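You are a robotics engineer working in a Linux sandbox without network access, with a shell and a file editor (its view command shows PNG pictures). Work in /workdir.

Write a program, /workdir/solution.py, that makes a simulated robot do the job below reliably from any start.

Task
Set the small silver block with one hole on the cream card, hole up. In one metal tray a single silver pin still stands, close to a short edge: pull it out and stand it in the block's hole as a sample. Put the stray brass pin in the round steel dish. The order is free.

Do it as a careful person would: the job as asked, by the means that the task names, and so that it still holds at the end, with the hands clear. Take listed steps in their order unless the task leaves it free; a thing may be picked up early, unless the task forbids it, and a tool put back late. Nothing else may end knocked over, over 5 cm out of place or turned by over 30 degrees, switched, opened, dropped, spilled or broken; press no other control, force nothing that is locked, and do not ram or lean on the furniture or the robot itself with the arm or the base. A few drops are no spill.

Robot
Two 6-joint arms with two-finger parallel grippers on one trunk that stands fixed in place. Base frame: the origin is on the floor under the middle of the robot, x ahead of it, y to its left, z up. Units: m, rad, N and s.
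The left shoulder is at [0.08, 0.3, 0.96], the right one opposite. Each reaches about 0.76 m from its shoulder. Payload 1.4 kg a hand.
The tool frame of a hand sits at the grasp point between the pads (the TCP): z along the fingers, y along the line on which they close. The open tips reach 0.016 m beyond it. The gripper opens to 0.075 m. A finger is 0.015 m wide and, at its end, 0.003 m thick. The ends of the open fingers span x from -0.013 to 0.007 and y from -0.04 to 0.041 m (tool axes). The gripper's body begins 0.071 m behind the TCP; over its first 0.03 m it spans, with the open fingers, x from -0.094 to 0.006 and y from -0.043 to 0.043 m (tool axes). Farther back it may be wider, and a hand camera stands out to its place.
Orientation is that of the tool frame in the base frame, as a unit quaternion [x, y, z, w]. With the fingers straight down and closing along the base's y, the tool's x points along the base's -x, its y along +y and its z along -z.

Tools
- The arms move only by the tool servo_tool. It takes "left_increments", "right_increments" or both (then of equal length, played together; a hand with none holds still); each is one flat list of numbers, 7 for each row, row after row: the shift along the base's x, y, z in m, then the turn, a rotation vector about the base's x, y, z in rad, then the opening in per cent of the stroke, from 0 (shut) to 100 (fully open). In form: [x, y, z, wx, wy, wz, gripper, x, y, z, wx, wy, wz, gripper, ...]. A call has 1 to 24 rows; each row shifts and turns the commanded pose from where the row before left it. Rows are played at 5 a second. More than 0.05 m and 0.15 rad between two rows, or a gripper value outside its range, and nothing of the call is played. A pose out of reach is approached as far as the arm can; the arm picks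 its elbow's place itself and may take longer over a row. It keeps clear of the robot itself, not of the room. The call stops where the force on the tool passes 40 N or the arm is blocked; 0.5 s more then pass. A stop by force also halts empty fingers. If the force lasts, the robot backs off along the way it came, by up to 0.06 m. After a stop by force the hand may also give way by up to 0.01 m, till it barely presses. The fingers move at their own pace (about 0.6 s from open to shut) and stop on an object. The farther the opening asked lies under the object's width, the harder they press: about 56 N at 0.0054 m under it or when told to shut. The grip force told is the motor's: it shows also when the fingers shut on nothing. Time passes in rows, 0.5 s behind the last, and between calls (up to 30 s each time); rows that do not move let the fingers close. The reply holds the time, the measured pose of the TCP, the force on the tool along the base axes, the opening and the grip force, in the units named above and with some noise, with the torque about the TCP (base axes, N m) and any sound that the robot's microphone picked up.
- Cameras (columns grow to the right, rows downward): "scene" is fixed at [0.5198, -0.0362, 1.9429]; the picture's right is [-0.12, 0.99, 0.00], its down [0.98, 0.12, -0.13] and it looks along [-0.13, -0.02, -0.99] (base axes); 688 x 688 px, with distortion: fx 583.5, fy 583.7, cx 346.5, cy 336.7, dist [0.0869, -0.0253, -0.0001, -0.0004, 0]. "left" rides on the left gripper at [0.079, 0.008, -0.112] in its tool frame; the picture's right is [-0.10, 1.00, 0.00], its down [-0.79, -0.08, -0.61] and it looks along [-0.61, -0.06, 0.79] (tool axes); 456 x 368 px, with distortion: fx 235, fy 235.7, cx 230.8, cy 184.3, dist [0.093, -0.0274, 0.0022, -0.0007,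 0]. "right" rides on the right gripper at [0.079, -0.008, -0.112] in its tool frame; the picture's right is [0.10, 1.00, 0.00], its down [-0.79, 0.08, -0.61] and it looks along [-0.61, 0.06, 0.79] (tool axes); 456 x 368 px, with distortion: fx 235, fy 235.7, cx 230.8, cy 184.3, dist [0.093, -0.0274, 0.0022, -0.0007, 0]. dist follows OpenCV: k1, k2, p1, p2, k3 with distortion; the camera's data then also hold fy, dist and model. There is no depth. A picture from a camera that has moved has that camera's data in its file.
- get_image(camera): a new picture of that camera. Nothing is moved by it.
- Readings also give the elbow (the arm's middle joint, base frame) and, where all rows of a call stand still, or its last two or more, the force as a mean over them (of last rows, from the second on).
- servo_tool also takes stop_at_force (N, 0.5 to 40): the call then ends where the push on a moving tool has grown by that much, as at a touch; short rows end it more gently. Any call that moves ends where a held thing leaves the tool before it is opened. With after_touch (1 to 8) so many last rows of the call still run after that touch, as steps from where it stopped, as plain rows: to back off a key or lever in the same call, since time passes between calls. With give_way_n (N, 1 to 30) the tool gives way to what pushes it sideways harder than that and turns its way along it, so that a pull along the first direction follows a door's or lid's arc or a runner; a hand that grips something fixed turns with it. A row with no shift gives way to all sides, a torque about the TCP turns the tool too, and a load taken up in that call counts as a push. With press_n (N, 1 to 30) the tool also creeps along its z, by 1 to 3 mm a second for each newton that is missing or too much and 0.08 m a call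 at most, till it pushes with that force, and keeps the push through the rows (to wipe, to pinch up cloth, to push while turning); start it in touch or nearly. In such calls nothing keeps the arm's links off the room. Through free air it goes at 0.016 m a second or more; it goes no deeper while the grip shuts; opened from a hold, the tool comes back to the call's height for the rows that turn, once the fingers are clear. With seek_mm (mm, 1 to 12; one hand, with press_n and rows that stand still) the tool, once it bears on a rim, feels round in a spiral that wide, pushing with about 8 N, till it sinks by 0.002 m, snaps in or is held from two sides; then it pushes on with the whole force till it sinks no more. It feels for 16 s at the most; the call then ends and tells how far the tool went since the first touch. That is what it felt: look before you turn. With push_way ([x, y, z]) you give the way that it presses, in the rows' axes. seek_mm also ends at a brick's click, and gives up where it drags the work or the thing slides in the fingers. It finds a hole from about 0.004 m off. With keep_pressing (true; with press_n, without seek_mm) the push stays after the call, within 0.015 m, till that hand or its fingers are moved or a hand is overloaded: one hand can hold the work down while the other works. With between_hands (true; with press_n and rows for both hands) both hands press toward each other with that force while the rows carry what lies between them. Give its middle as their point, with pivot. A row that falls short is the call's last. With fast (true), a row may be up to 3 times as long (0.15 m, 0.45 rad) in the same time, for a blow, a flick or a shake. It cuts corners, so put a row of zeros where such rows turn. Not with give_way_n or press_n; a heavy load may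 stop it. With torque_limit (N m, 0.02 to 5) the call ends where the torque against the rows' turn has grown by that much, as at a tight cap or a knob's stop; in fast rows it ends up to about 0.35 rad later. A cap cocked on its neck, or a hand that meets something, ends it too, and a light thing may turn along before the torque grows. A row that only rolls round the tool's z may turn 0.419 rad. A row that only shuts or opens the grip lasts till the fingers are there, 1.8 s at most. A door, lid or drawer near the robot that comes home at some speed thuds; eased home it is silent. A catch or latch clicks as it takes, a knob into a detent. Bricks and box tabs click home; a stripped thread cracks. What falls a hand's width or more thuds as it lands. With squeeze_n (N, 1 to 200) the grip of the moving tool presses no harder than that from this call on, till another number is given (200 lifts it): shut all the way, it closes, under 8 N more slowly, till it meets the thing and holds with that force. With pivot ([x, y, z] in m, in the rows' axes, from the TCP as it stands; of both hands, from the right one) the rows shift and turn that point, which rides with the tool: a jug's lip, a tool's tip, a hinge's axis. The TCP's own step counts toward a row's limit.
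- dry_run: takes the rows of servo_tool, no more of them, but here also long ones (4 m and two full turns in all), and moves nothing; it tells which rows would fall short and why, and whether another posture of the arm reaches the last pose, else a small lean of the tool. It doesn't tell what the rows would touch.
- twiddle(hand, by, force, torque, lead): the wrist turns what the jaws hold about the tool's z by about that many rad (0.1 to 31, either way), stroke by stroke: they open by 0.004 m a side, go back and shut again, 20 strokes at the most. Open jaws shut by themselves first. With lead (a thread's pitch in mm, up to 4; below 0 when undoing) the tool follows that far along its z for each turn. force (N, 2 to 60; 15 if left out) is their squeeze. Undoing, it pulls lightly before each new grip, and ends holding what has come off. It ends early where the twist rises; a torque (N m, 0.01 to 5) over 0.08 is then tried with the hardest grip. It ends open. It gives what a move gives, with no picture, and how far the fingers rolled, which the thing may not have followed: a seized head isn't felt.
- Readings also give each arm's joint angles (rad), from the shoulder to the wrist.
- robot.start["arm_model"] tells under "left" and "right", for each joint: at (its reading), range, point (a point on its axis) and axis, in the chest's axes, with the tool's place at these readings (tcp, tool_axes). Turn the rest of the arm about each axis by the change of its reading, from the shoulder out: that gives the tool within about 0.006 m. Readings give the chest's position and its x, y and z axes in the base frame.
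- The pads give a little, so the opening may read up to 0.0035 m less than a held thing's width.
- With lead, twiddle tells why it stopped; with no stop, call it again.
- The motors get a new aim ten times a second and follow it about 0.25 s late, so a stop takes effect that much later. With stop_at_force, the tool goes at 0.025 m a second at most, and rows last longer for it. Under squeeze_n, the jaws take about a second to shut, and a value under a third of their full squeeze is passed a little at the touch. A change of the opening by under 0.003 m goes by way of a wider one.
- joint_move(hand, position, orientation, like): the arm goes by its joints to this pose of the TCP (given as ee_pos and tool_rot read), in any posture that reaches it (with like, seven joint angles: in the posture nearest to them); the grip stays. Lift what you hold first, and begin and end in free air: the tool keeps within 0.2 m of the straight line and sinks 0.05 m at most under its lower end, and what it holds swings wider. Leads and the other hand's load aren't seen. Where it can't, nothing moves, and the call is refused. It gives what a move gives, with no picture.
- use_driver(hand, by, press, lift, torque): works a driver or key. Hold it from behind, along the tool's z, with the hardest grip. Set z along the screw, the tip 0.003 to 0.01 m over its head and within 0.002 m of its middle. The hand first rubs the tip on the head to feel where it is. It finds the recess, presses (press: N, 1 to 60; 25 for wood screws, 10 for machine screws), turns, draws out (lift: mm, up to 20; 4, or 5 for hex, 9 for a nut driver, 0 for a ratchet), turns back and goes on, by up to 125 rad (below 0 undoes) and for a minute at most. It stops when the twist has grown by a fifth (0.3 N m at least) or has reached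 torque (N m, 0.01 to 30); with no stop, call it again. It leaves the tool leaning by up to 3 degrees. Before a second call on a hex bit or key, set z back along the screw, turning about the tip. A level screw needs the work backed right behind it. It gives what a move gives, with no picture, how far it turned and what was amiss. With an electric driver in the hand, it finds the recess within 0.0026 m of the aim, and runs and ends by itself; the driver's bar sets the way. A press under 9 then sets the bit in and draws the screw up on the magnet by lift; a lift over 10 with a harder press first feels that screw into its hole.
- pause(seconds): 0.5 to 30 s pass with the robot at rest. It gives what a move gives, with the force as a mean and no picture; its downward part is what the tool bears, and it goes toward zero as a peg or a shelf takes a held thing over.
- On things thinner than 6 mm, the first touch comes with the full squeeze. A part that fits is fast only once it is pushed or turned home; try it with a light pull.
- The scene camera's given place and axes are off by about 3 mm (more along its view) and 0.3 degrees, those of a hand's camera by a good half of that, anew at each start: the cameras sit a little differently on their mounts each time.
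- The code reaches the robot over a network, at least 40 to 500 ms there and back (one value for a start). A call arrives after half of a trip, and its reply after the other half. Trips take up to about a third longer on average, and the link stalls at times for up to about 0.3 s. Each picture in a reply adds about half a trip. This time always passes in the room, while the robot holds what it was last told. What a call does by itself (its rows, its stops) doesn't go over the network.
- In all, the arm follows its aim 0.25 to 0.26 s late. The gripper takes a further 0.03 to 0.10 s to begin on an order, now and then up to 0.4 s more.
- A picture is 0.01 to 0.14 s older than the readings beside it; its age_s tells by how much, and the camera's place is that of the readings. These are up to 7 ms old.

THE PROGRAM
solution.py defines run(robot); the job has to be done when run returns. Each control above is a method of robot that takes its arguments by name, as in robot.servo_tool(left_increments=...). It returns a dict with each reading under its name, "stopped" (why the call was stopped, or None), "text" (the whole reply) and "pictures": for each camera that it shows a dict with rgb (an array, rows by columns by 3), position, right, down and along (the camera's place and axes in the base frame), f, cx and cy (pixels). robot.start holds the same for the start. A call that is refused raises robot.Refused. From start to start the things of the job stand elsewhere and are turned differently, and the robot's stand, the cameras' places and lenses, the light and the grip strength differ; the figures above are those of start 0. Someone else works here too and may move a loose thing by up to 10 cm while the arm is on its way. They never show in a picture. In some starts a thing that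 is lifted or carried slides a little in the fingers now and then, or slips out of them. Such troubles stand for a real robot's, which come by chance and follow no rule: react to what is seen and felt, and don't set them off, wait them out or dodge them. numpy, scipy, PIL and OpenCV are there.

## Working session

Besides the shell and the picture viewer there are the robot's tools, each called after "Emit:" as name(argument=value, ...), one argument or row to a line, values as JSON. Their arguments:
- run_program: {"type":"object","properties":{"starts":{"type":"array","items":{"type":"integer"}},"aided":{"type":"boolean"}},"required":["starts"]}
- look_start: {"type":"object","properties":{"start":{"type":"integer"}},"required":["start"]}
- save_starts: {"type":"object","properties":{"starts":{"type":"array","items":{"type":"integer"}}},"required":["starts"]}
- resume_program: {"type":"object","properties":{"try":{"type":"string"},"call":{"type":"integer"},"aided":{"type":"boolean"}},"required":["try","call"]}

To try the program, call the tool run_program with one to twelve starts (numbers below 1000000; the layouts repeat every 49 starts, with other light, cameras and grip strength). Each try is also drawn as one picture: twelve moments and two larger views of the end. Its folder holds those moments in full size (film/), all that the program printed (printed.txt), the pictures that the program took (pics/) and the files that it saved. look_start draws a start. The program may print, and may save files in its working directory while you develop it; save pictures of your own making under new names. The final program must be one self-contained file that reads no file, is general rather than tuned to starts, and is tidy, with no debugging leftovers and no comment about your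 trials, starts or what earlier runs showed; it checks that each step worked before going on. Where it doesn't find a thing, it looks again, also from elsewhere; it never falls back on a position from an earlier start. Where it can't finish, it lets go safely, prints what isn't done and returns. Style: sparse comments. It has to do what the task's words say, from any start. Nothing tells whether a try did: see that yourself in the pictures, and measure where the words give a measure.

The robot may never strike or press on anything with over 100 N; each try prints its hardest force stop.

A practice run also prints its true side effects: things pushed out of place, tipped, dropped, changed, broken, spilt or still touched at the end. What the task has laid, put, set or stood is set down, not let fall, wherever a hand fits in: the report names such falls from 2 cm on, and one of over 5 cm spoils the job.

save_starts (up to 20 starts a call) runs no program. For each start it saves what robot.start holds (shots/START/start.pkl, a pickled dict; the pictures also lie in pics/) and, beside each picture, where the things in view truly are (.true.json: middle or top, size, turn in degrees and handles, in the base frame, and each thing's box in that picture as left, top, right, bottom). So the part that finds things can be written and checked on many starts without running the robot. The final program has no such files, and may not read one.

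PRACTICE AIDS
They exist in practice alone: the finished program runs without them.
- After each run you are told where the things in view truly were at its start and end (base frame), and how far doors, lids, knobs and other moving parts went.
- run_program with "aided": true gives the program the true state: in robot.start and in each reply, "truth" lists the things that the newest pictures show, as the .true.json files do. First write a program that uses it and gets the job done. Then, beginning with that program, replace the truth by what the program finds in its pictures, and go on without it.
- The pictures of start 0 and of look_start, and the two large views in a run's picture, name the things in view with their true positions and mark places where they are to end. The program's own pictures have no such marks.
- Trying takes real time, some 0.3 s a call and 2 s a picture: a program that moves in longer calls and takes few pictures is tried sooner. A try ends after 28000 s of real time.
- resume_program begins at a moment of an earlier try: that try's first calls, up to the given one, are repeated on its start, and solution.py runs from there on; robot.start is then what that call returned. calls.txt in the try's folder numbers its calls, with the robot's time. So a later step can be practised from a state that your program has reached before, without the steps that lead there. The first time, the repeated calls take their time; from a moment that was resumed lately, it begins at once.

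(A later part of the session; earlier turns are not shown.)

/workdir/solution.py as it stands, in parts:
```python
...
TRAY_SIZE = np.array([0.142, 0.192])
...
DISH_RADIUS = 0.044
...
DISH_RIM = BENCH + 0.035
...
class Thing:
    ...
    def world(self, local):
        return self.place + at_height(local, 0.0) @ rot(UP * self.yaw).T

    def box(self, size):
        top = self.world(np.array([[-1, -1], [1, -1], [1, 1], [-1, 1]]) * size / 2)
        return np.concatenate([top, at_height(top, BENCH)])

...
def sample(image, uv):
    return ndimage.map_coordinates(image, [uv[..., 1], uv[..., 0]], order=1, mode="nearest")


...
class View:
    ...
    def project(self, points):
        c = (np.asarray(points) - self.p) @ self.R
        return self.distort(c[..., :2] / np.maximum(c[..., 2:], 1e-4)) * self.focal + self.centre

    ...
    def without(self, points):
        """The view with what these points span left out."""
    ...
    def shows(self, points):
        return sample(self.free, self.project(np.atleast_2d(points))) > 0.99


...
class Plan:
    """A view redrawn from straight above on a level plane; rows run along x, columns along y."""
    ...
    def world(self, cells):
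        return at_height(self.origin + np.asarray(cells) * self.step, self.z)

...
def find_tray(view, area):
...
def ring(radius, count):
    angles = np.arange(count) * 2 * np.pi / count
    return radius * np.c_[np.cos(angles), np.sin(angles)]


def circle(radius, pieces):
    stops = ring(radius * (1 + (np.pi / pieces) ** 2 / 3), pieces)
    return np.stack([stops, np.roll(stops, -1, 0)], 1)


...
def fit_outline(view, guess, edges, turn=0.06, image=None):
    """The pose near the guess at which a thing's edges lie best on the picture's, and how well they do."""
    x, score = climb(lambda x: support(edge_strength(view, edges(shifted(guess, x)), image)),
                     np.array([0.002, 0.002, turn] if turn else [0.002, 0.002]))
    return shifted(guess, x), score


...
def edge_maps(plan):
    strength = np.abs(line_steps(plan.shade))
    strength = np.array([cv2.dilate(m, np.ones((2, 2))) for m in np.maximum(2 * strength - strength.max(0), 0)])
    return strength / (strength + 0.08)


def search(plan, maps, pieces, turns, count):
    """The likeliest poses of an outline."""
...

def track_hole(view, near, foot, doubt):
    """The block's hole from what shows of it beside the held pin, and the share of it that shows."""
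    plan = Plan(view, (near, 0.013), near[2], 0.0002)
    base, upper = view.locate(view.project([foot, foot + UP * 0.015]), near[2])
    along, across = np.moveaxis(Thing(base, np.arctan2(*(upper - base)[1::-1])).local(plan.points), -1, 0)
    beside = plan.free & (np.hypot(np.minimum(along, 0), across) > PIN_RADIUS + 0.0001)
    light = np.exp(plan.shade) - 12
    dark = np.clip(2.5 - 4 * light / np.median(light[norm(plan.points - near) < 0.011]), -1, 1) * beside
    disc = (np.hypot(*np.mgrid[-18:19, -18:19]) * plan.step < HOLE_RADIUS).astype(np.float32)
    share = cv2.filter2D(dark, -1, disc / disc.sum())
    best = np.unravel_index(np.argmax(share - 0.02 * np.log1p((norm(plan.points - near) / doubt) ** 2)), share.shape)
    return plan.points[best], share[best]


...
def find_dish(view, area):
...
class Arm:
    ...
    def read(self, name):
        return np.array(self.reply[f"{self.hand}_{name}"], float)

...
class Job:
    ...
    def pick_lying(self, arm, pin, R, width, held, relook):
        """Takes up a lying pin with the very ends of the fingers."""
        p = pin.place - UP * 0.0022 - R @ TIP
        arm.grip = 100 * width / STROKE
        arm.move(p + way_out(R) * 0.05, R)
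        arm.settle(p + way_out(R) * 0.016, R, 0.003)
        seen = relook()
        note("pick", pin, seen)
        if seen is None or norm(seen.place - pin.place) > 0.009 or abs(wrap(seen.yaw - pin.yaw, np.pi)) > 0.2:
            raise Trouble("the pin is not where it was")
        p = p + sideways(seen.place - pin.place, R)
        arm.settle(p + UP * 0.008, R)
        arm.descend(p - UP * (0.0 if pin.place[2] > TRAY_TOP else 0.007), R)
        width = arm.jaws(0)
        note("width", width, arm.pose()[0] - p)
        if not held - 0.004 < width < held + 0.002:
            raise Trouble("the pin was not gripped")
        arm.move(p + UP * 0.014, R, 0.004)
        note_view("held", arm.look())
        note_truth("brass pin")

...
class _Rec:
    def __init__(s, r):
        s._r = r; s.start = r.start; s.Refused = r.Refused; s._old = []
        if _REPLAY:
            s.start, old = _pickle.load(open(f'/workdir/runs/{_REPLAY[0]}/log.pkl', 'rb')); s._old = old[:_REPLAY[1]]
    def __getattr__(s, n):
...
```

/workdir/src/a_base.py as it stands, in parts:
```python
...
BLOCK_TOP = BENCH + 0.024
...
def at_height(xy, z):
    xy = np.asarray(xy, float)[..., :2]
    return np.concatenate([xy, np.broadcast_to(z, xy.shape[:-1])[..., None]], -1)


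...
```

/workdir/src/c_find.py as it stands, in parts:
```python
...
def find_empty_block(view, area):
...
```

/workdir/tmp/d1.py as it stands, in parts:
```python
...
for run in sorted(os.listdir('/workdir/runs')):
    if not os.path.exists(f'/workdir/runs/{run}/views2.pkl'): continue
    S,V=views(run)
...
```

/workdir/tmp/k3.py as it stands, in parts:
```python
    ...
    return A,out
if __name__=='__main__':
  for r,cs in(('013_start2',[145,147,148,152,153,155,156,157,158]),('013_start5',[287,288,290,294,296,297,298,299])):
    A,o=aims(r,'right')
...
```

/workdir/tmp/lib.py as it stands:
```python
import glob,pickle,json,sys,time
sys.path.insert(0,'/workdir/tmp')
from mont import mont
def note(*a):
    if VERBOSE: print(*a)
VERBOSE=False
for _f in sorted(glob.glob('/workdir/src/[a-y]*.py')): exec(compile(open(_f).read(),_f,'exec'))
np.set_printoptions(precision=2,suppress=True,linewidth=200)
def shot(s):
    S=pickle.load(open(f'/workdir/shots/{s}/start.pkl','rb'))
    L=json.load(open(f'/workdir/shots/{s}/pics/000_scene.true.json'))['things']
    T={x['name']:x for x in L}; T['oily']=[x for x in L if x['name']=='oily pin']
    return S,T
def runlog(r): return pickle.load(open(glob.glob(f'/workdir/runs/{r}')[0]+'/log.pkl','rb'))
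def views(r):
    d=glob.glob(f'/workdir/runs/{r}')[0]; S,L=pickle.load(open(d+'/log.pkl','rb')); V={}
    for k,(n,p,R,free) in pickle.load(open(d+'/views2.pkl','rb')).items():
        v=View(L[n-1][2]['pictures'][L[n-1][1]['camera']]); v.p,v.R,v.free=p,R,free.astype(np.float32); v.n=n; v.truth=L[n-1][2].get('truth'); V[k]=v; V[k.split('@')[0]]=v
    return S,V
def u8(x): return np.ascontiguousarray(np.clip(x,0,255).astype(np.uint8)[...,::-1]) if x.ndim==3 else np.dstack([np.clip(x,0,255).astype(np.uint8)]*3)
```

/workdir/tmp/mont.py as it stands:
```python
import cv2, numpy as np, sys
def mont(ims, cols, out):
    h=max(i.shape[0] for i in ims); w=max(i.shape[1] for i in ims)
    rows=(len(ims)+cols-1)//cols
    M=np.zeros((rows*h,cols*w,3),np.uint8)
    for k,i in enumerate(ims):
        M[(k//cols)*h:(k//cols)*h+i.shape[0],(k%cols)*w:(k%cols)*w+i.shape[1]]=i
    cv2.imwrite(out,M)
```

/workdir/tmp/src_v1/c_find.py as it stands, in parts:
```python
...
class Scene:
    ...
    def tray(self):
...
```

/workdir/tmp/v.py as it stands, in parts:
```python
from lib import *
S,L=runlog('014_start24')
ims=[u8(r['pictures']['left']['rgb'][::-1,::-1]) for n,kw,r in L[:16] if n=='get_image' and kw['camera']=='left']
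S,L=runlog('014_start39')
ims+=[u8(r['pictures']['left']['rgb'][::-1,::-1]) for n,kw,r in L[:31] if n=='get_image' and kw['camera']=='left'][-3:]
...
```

View /workdir/tmp/m.png

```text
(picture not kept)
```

```bash
cd /workdir/tmp && cat > d2.py <<'E'
from lib import *
S,V=views('014_start39')
v=V['dish']; sc=[x for k,x in V.items() if k.startswith('scene@')][0]
d0=find_dish(sc,([0.55,0.15],[0.2,0.2])); tray=find_tray(sc,([0.55,0],[0.3,0.45]))
for w in (v,v.without(tray.box(TRAY_SIZE))):
    print(find_dish(w,(d0.place,0.08)), w.shows(d0.world(ring(DISH_RADIUS,24))).astype(int))
    plan=Plan(w,(d0.place,0.08),DISH_RIM,0.002)
    for g in search(plan,edge_maps(plan),circle(DISH_RADIUS,16),1,6):
        d,s=fit_outline(w,g,lambda d:d.world(circle(DISH_RADIUS,24)),turn=0)
        inner, outer = (np.log(np.median([sample(colour, w.project(d.world(ring(radius, 24)))) + 12 for colour in np.moveaxis(w.rgb, -1, 0)], 1)) for radius in (0.03, 0.062))
        print((g.place-d0.place)*1e3,(d.place-d0.place)*1e3,s,inner-outer)
E
python d2.py; grep -n "def find_dish" -A12 ../runs/014_start39/solution.py; grep -n "seen = find_dish" -B3 -A4 ../runs/014_start39/solution.py
```

```text
None [1 1 1 1 1 1 1 1 1 1 1 1 1 1 1 1 1 0 0 1 1 1 1 0]
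[-0.11  4.41  0.  ] [1.22 2.41 0.  ] 0.6461674486049025 [-0.24 -0.31 -0.54]
[ 1.04 -5.56  0.  ] [1.2  2.41 0.  ] 0.646198205838476 [-0.24 -0.31 -0.54]
[-7.58 19.02  0.  ] [-4.44 16.35  0.  ] 0.3932685288516324 [-0.47 -0.43 -0.44]
[  9.44 -12.74   0.  ] [  9.76 -13.55   0.  ] 0.43218769921519584 [-0.64 -0.66 -0.68]
[ 15.56 -12.41   0.  ] [ 15.45 -13.19   0.  ] 0.4167327705558938 [-0.51 -0.53 -0.64]
[ 22.02 -16.07   0.  ] [ 24.62 -19.69   0.  ] 0.40451646914165984 [-0.21 -0.33 -0.47]
None [1 1 1 1 1 1 1 1 1 1 1 1 1 1 1 1 0 0 0 0 0 1 1 0]
[0.8  5.53 0.  ] [1.1  2.32 0.  ] 0.5507554775427371 [-0.24 -0.31 -0.54]
[-7.58 19.02  0.  ] [-4.44 16.35  0.  ] 0.3932685288516324 [-0.47 -0.43 -0.44]
[ 1.8  -9.19  0.  ] [ 0.95 -9.56  0.  ] 0.34359007007300196 [-0.6  -0.63 -0.66]
[-5.79 40.98  0.  ] [-6.89 44.07  0.  ] 0.3031954499697796 [-0.08 -0.08 -0.09]
[ 1.14 29.98  0.  ] [ 0.04 33.49  0.  ] 0.2848777190827827 [-0.17 -0.16 -0.15]
[ 22.13 -18.02   0.  ] [ 21.59 -18.42   0.  ] 0.3092610137998329 [-0.24 -0.3  -0.42]
489:def find_dish(view, area):
490-    plan, found = Plan(view, area, DISH_RIM, 0.002), []
491-    for guess in search(plan, edge_maps(plan), circle(DISH_RADIUS, 16), 1, 6):
492-        dish, score = fit_outline(view, guess, lambda dish: dish.world(circle(DISH_RADIUS, 24)), turn=0)
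493-        inner, outer = (np.log(np.median([sample(colour, view.project(dish.world(ring(radius, 24)))) + 12
494-                                          for colour in np.moveaxis(view.rgb, -1, 0)], 1)) for radius in (0.03, 0.062))
495-        if score > 0.45 and np.ptp(inner - outer) < 0.3:
496-            found.append((score, dish))
497-    return best_of(found)
498-
499-
500-def find_brass(view, area, z):
501-    """The brass pin, taken to lie with its axis at this height."""
1051-        arm.move(at_height(tip, OVER_DISH) - R @ TIP, R, 0.015)
1052-        view = arm.look()
1053-        note_view("dish", view)
1054:        seen = find_dish(self.beside_tray(view), around(self.dish, 0.08))
1055-        note("dish", seen and (seen.place - self.dish.place) * 1e3, arm.width())
1056-        if seen is None or norm(seen.place - self.dish.place) > 0.016:
1057-            raise Trouble("the dish is not where it was")
1058-        p = tip + sideways(seen.place - self.dish.place, R) - R @ TIP
```

```bash
cd /workdir/tmp && cat > rp.py <<'E'
# offline replay of a run's own solution with hooks
import pickle,sys,io,os
def replay(run,patch=None,src=None,quiet=True):
    d=f'/workdir/runs/{run}'; S,L=pickle.load(open(d+'/log.pkl','rb'))
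    G={'__name__':'sol'}; import types; m=types.ModuleType('sol'); sys.modules['sol']=m; G=m.__dict__
    exec(compile(open(src or d+'/solution.py').read(),'sol','exec'),G)
    class End(BaseException): pass
    class Rb:
        start=S; n=0
        class Refused(Exception): pass
        def __getattr__(s,name):
            def g(**kw):
                if Rb.n>=len(L) or L[Rb.n][0]!=name: raise End
                Rb.n+=1; return L[Rb.n-1][2]
            return g
    G['note']=(lambda *a:None) if quiet else (lambda *a:print(f'[{Rb.n}]',*a)); G['note_view']=lambda *a:None; G['note_truth']=lambda *a:None; G['Rb']=Rb
    if patch: patch(G)
    try: G['_run'](Rb())
    except End: print('ended at',Rb.n)
    return G
E
cat > f1.py <<'E'
from rp import *
import numpy as np,cv2
from mont import mont
ims=[]
def patch(G):
    old=G['track_hole']
    def th(view,near,foot,doubt):
        h,s=old(view,near,foot,doubt)
        if doubt<0.002 and s<0.45:
            plan=G['Plan'](view,(h,0.013),h[2],0.0002); r=G['norm'](plan.points-h)
            light=np.exp(plan.shade)-12; rel=light/np.median(light[r<0.011])
            f=[np.mean(np.clip((a-rel[r<0.004])/b,0,1))*(4/3.25)**2 for a,b in ((0.625,0.01),(0.7,0.5),(0.5,0.01))]
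            print(G['Rb'].n,round(s,2),np.round(f,2),round(rel[r<0.004].min(),2))
            u=np.round(view.project(h)).astype(int); im=view.rgb[u[1]-14:u[1]+26,u[0]-20:u[0]+20][::-1,::-1,::-1].astype(np.uint8)
            im=cv2.resize(np.ascontiguousarray(im),None,fx=4,fy=4,interpolation=cv2.INTER_CUBIC); cv2.putText(im,f"{G['Rb'].n} {f[1]:.2f}",(2,14),0,.5,(0,255,255),1); ims.append(im)
        return h,s
    G['track_hole']=th
for r in ('013_start2','014_start24','014_start39','014_start5'): print(r); replay(r,patch)
mont(ims,10,'/workdir/tmp/m.png')
E
python f1.py | tr '\n' ';'
```

```text
013_start2;85 0.45 [1.1  0.91 0.95] -0.02;87 0.19 [0.99 0.7  0.71] -0.03;89 0.17 [0.98 0.68 0.66] -0.02;91 0.04 [0.77 0.5  0.48] 0.05;93 0.01 [0.38 0.14 0.05] 0.46;127 0.04 [0.87 0.58 0.57] -0.0;129 0.02 [0.42 0.15 0.05] 0.44;014_start24;the tray is not where it was;65 0.37 [1.06 0.87 0.88] -0.04;67 0.03 [0.86 0.58 0.56] 0.01;69 0.1 [0.65 0.29 0.2 ] 0.1;Not done: the brass pin is not in the dish;014_start39;the dish is not where it was;80 0.28 [1.08 0.85 0.93] -0.01;82 0.02 [1.11 0.8  0.93] 0.03;84 -0.0 [1.06 0.57 0.63] 0.16;014_start5;80 0.33 [1.13 0.79 0.79] -0.02;82 0.04 [1.11 0.59 0.54] 0.14;84 0.04 [1.11 0.57 0.5 ] 0.09;86 -0.0 [0.82 0.28 0.11] 0.46;110 0.28 [1.15 0.77 0.76] -0.01;112 0.15 [1.13 0.7  0.65] 0.0;114 0.11 [1.12 0.64 0.6 ] 0.01;116 0.06 [1.11 0.55 0.48] 0.09;142 0.42 [1.15 0.86 0.93] -0.02;144 0.27 [1.14 0.77 0.78] -0.02;146 0.14 [1.12 0.63 0.57] 0.0;148 -0.0 [0.8  0.27 0.09] 0.47;174 0.27 [1.14 0.78 0.78] -0.03;176 0.15 [1.11 0.67 0.65] 0.0;178 0.1 [1.11 0.58 0.53] 0.05;180 0.06 [1.04 0.44 0.38] 0.16;204 0.29 [1.13 0.79 0.82] -0.01;206 0.27 [1.12 0.76 0.8 ] -0.01;208 0.19 [1.13 0.7  0.7 ] 0.0;210 0.12 [1.09 0.55 0.47] 0.04;230 0.33 [1.09 0.78 0.79] -0.02;the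 silver pin did not go into the hole;the block or the card is not to be seen;Not done: the silver pin does not stand in the block;Not done: the block is not on the card;
```

View /workdir/tmp/m.png

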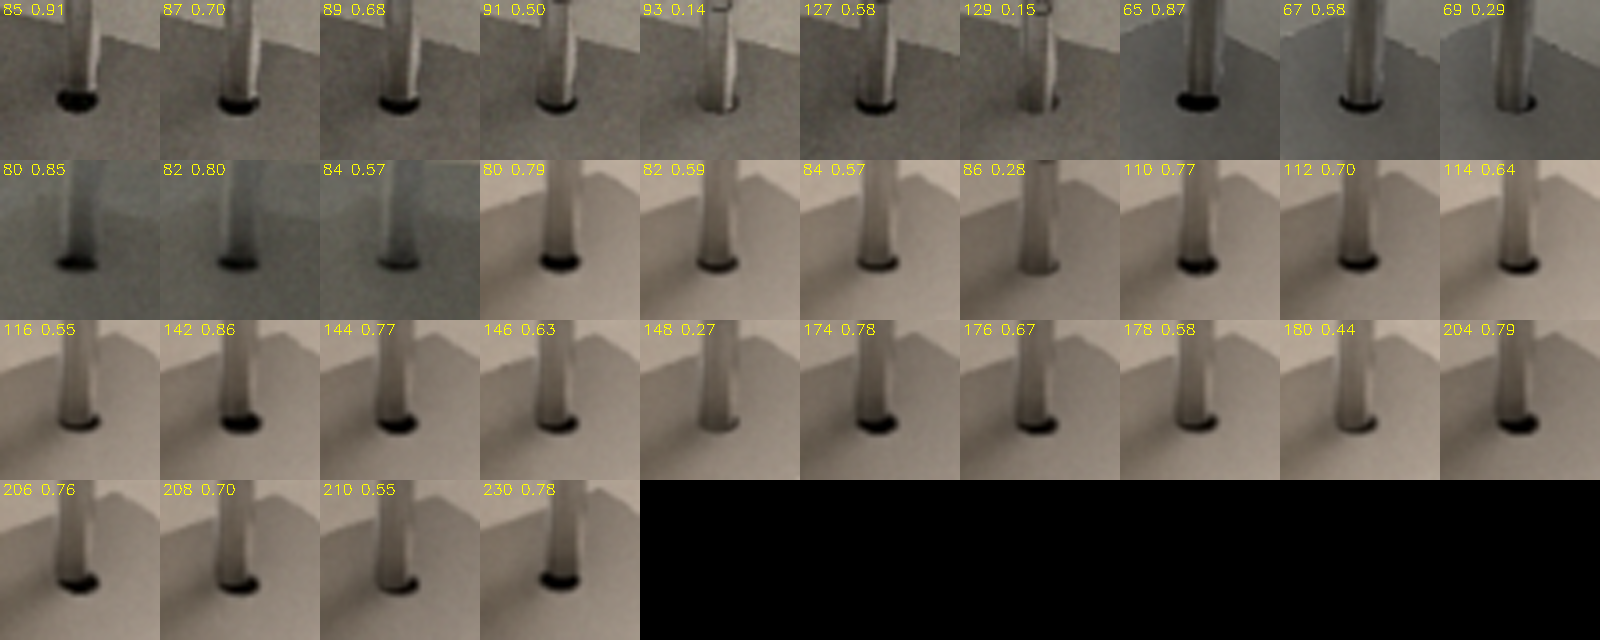

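```bash
cd /workdir && python - <<'E'
import re,glob
for f in sorted(glob.glob('runs/01[34]*/notes.txt')):
    out=[];last=-5
    for l in open(f):
        if 'sink' in l:
            n=int(re.match(r'\[(\d+)',l)[1]); x=[float(a) for a in re.findall(r'-?\d+\.\d*(?:e-?\d+)?',l)]
            if n!=last+1: out.append(f'\n  [{n}]')
            out.append(f'{x[2]:.1f}/{x[5]:.1f}'); last=n
    print(f,' '.join(out))
E
grep -h "stopped\|STOPPED" runs/*/notes.txt | cut -c1-400 | sort | uniq | head
```

```text
runs/013_start2/notes.txt 
  [68] 3.2/-1.3 -0.4/-0.6 -3.2/-0.9 -3.6/-3.4 -3.6/-6.4 
  [96] -6.5/-4.6 
  [108] 4.4/-0.5 3.0/-2.1 0.2/-2.3 -3.2/-1.9 -3.4/-4.7 
  [131] -7.8/-2.2 -10.2/-2.8 -12.1/-3.9 -14.0/-5.0
runs/013_start5/notes.txt 
  [62] 6.4/0.8 4.3/-0.1 1.2/-0.0 -0.6/-1.3 -3.1/-1.7 -3.2/-4.6 
  [97] 5.2/0.1 1.7/0.6 -1.3/0.7 -3.0/-0.7 -3.4/-3.3 -3.5/-6.0 
  [126] -4.0/-5.6 
  [134] 6.1/-0.6 3.5/-0.9 1.6/-2.1 -1.4/-2.0 -2.9/-3.5 -3.4/-6.0 
  [160] -4.3/-5.0 
  [162] -7.8/-5.4 
  [164] -12.7/-4.5 
  [176] 3.5/1.9 1.4/1.0 -2.1/1.6 -3.1/-0.4 -3.2/-3.2 -3.5/-6.0 
  [202] -4.0/-6.0 
  [212] 6.1/-0.8 4.1/-1.8 1.2/-1.9 -2.9/-0.8 -3.3/-3.4 -3.4/-6.3 
  [240] -4.3/-5.4 
  [242] -7.7/-6.1 
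  [252] 5.8/0.1 0.8/2.1 -0.8/0.6 -1.6/-1.5 -2.9/-3.2 -3.5/-5.5 
  [278] -4.4/-5.6 
  [280] -8.6/-5.5
runs/014_start24/notes.txt 
  [50] 23.6/-1.6 22.7/-3.2 20.4/-3.4 18.0/-3.5 17.2/-5.2 16.9/-7.3 
  [96] 9.7/0.1 9.6/-2.3 9.9/-5.1
runs/014_start39/notes.txt 
  [16] 3.1/-0.6 1.2/-1.2 0.9/-2.1 0.6/-2.9 0.1/-3.4 
  [58] 29.2/-1.2 23.3/2.2 20.0/3.0 19.4/1.1 19.2/-1.3 19.4/-3.9 18.9/-5.9 
  [108] 8.9/-0.7 8.7/-3.0 8.9/-5.6
runs/014_start5/notes.txt 
  [17] 7.5/-4.0 5.4/-4.4 1.6/-3.1 1.3/-4.4 -0.9/-3.5 
  [31] 19.5/1.7 18.9/-1.6 15.9/-2.6 10.7/-1.4 7.4/-2.1 4.0/-2.8 -0.0/-2.8 
  [67] 25.6/-2.1 21.8/-0.7 19.4/-0.8 17.8/-1.7 15.9/-2.3 15.8/-4.8 
  [98] 25.4/0.1 24.4/-1.4 19.7/0.8 18.9/-0.9 16.0/-0.5 15.9/-2.9 15.9/-5.4 
  [128] 26.3/-0.6 22.1/1.1 20.7/0.1 19.5/-1.3 15.8/-0.1 15.9/-2.7 15.8/-5.0 
  [160] 24.5/0.8 23.3/-0.6 21.0/-0.7 19.4/-1.7 15.9/-0.7 16.0/-3.2 15.7/-5.4 
  [192] 26.0/-0.5 23.9/-0.9 21.0/-0.5 20.0/-2.0 16.3/-0.8 15.6/-2.6 15.7/-5.3 
  [222] 26.2/-1.6 25.9/-3.8 23.2/-3.6 19.3/-2.2 18.5/-3.9 15.9/-3.7 15.6/-6.0
[96] stopped in row 6 (right hand): the force on the tool changed by as much as was asked; the commanded pose now lies on the row's line, as far along as the tool got
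stopped in row 6 (right hand): the force on the tool changed by as much as was asked; the commanded pose now lies on the row's line, as far along as the tool got
```

```bash
cd /workdir/tmp && cat > b1.py <<'E'
from lib import *
import os
ims=[]
for run in ('013_start2','013_start5','014_start24','014_start39'):
    S,V=views(run)
    for k,v in V.items():
        if k.startswith('block@'):
            t=[t for t in v.truth if t['name']=='sample stand']
            if not t: continue
            c=at_height(t[0]['centre'],BLOCK_TOP); u=np.round(v.project(c)).astype(int)
            im=np.pad(u8(v.rgb),((100,100),(100,100),(0,0)))[u[1]+35:u[1]+155,u[0]+30:u[0]+170][::-1,::-1]
            ims.append(cv2.resize(np.ascontiguousarray(im),None,fx=2,fy=2,interpolation=cv2.INTER_CUBIC))
        if k.startswith('scene@') and v.n>50:
            t=[t for t in v.truth if t['name']=='sample stand']
            c=at_height(t[0]['centre'],BLOCK_TOP); u=np.round(v.project(c)).astype(int)
            im=u8(v.rgb)[u[1]-30:u[1]+30,u[0]-35:u[0]+35]
            ims.append(cv2.resize(np.ascontiguousarray(im),None,fx=4,fy=4,interpolation=cv2.INTER_CUBIC))
            print(run,k,find_empty_block(v,(c,0.1)))
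mont(ims,6,'/workdir/tmp/m.png')
E
python b1.py
```

```text
013_start2 scene@143 Thing(place=array([ 0.51, -0.32,  0.92]), yaw=np.float64(1.2566370614359172))
013_start2 scene@176 Thing(place=array([ 0.63, -0.2 ,  0.92]), yaw=np.float64(0.17453292519943295))
013_start5 scene@285 Thing(place=array([ 0.5 , -0.42,  0.92]), yaw=np.float64(2.059488517353309))
013_start5 scene@317 Thing(place=array([ 0.71, -0.28,  0.92]), yaw=np.float64(0.03490658503988659))
014_start24 scene@82 None
014_start24 scene@105 Thing(place=array([ 0.66, -0.31,  0.92]), yaw=np.float64(0.0))
014_start39 scene@94 None
014_start39 scene@117 None
```

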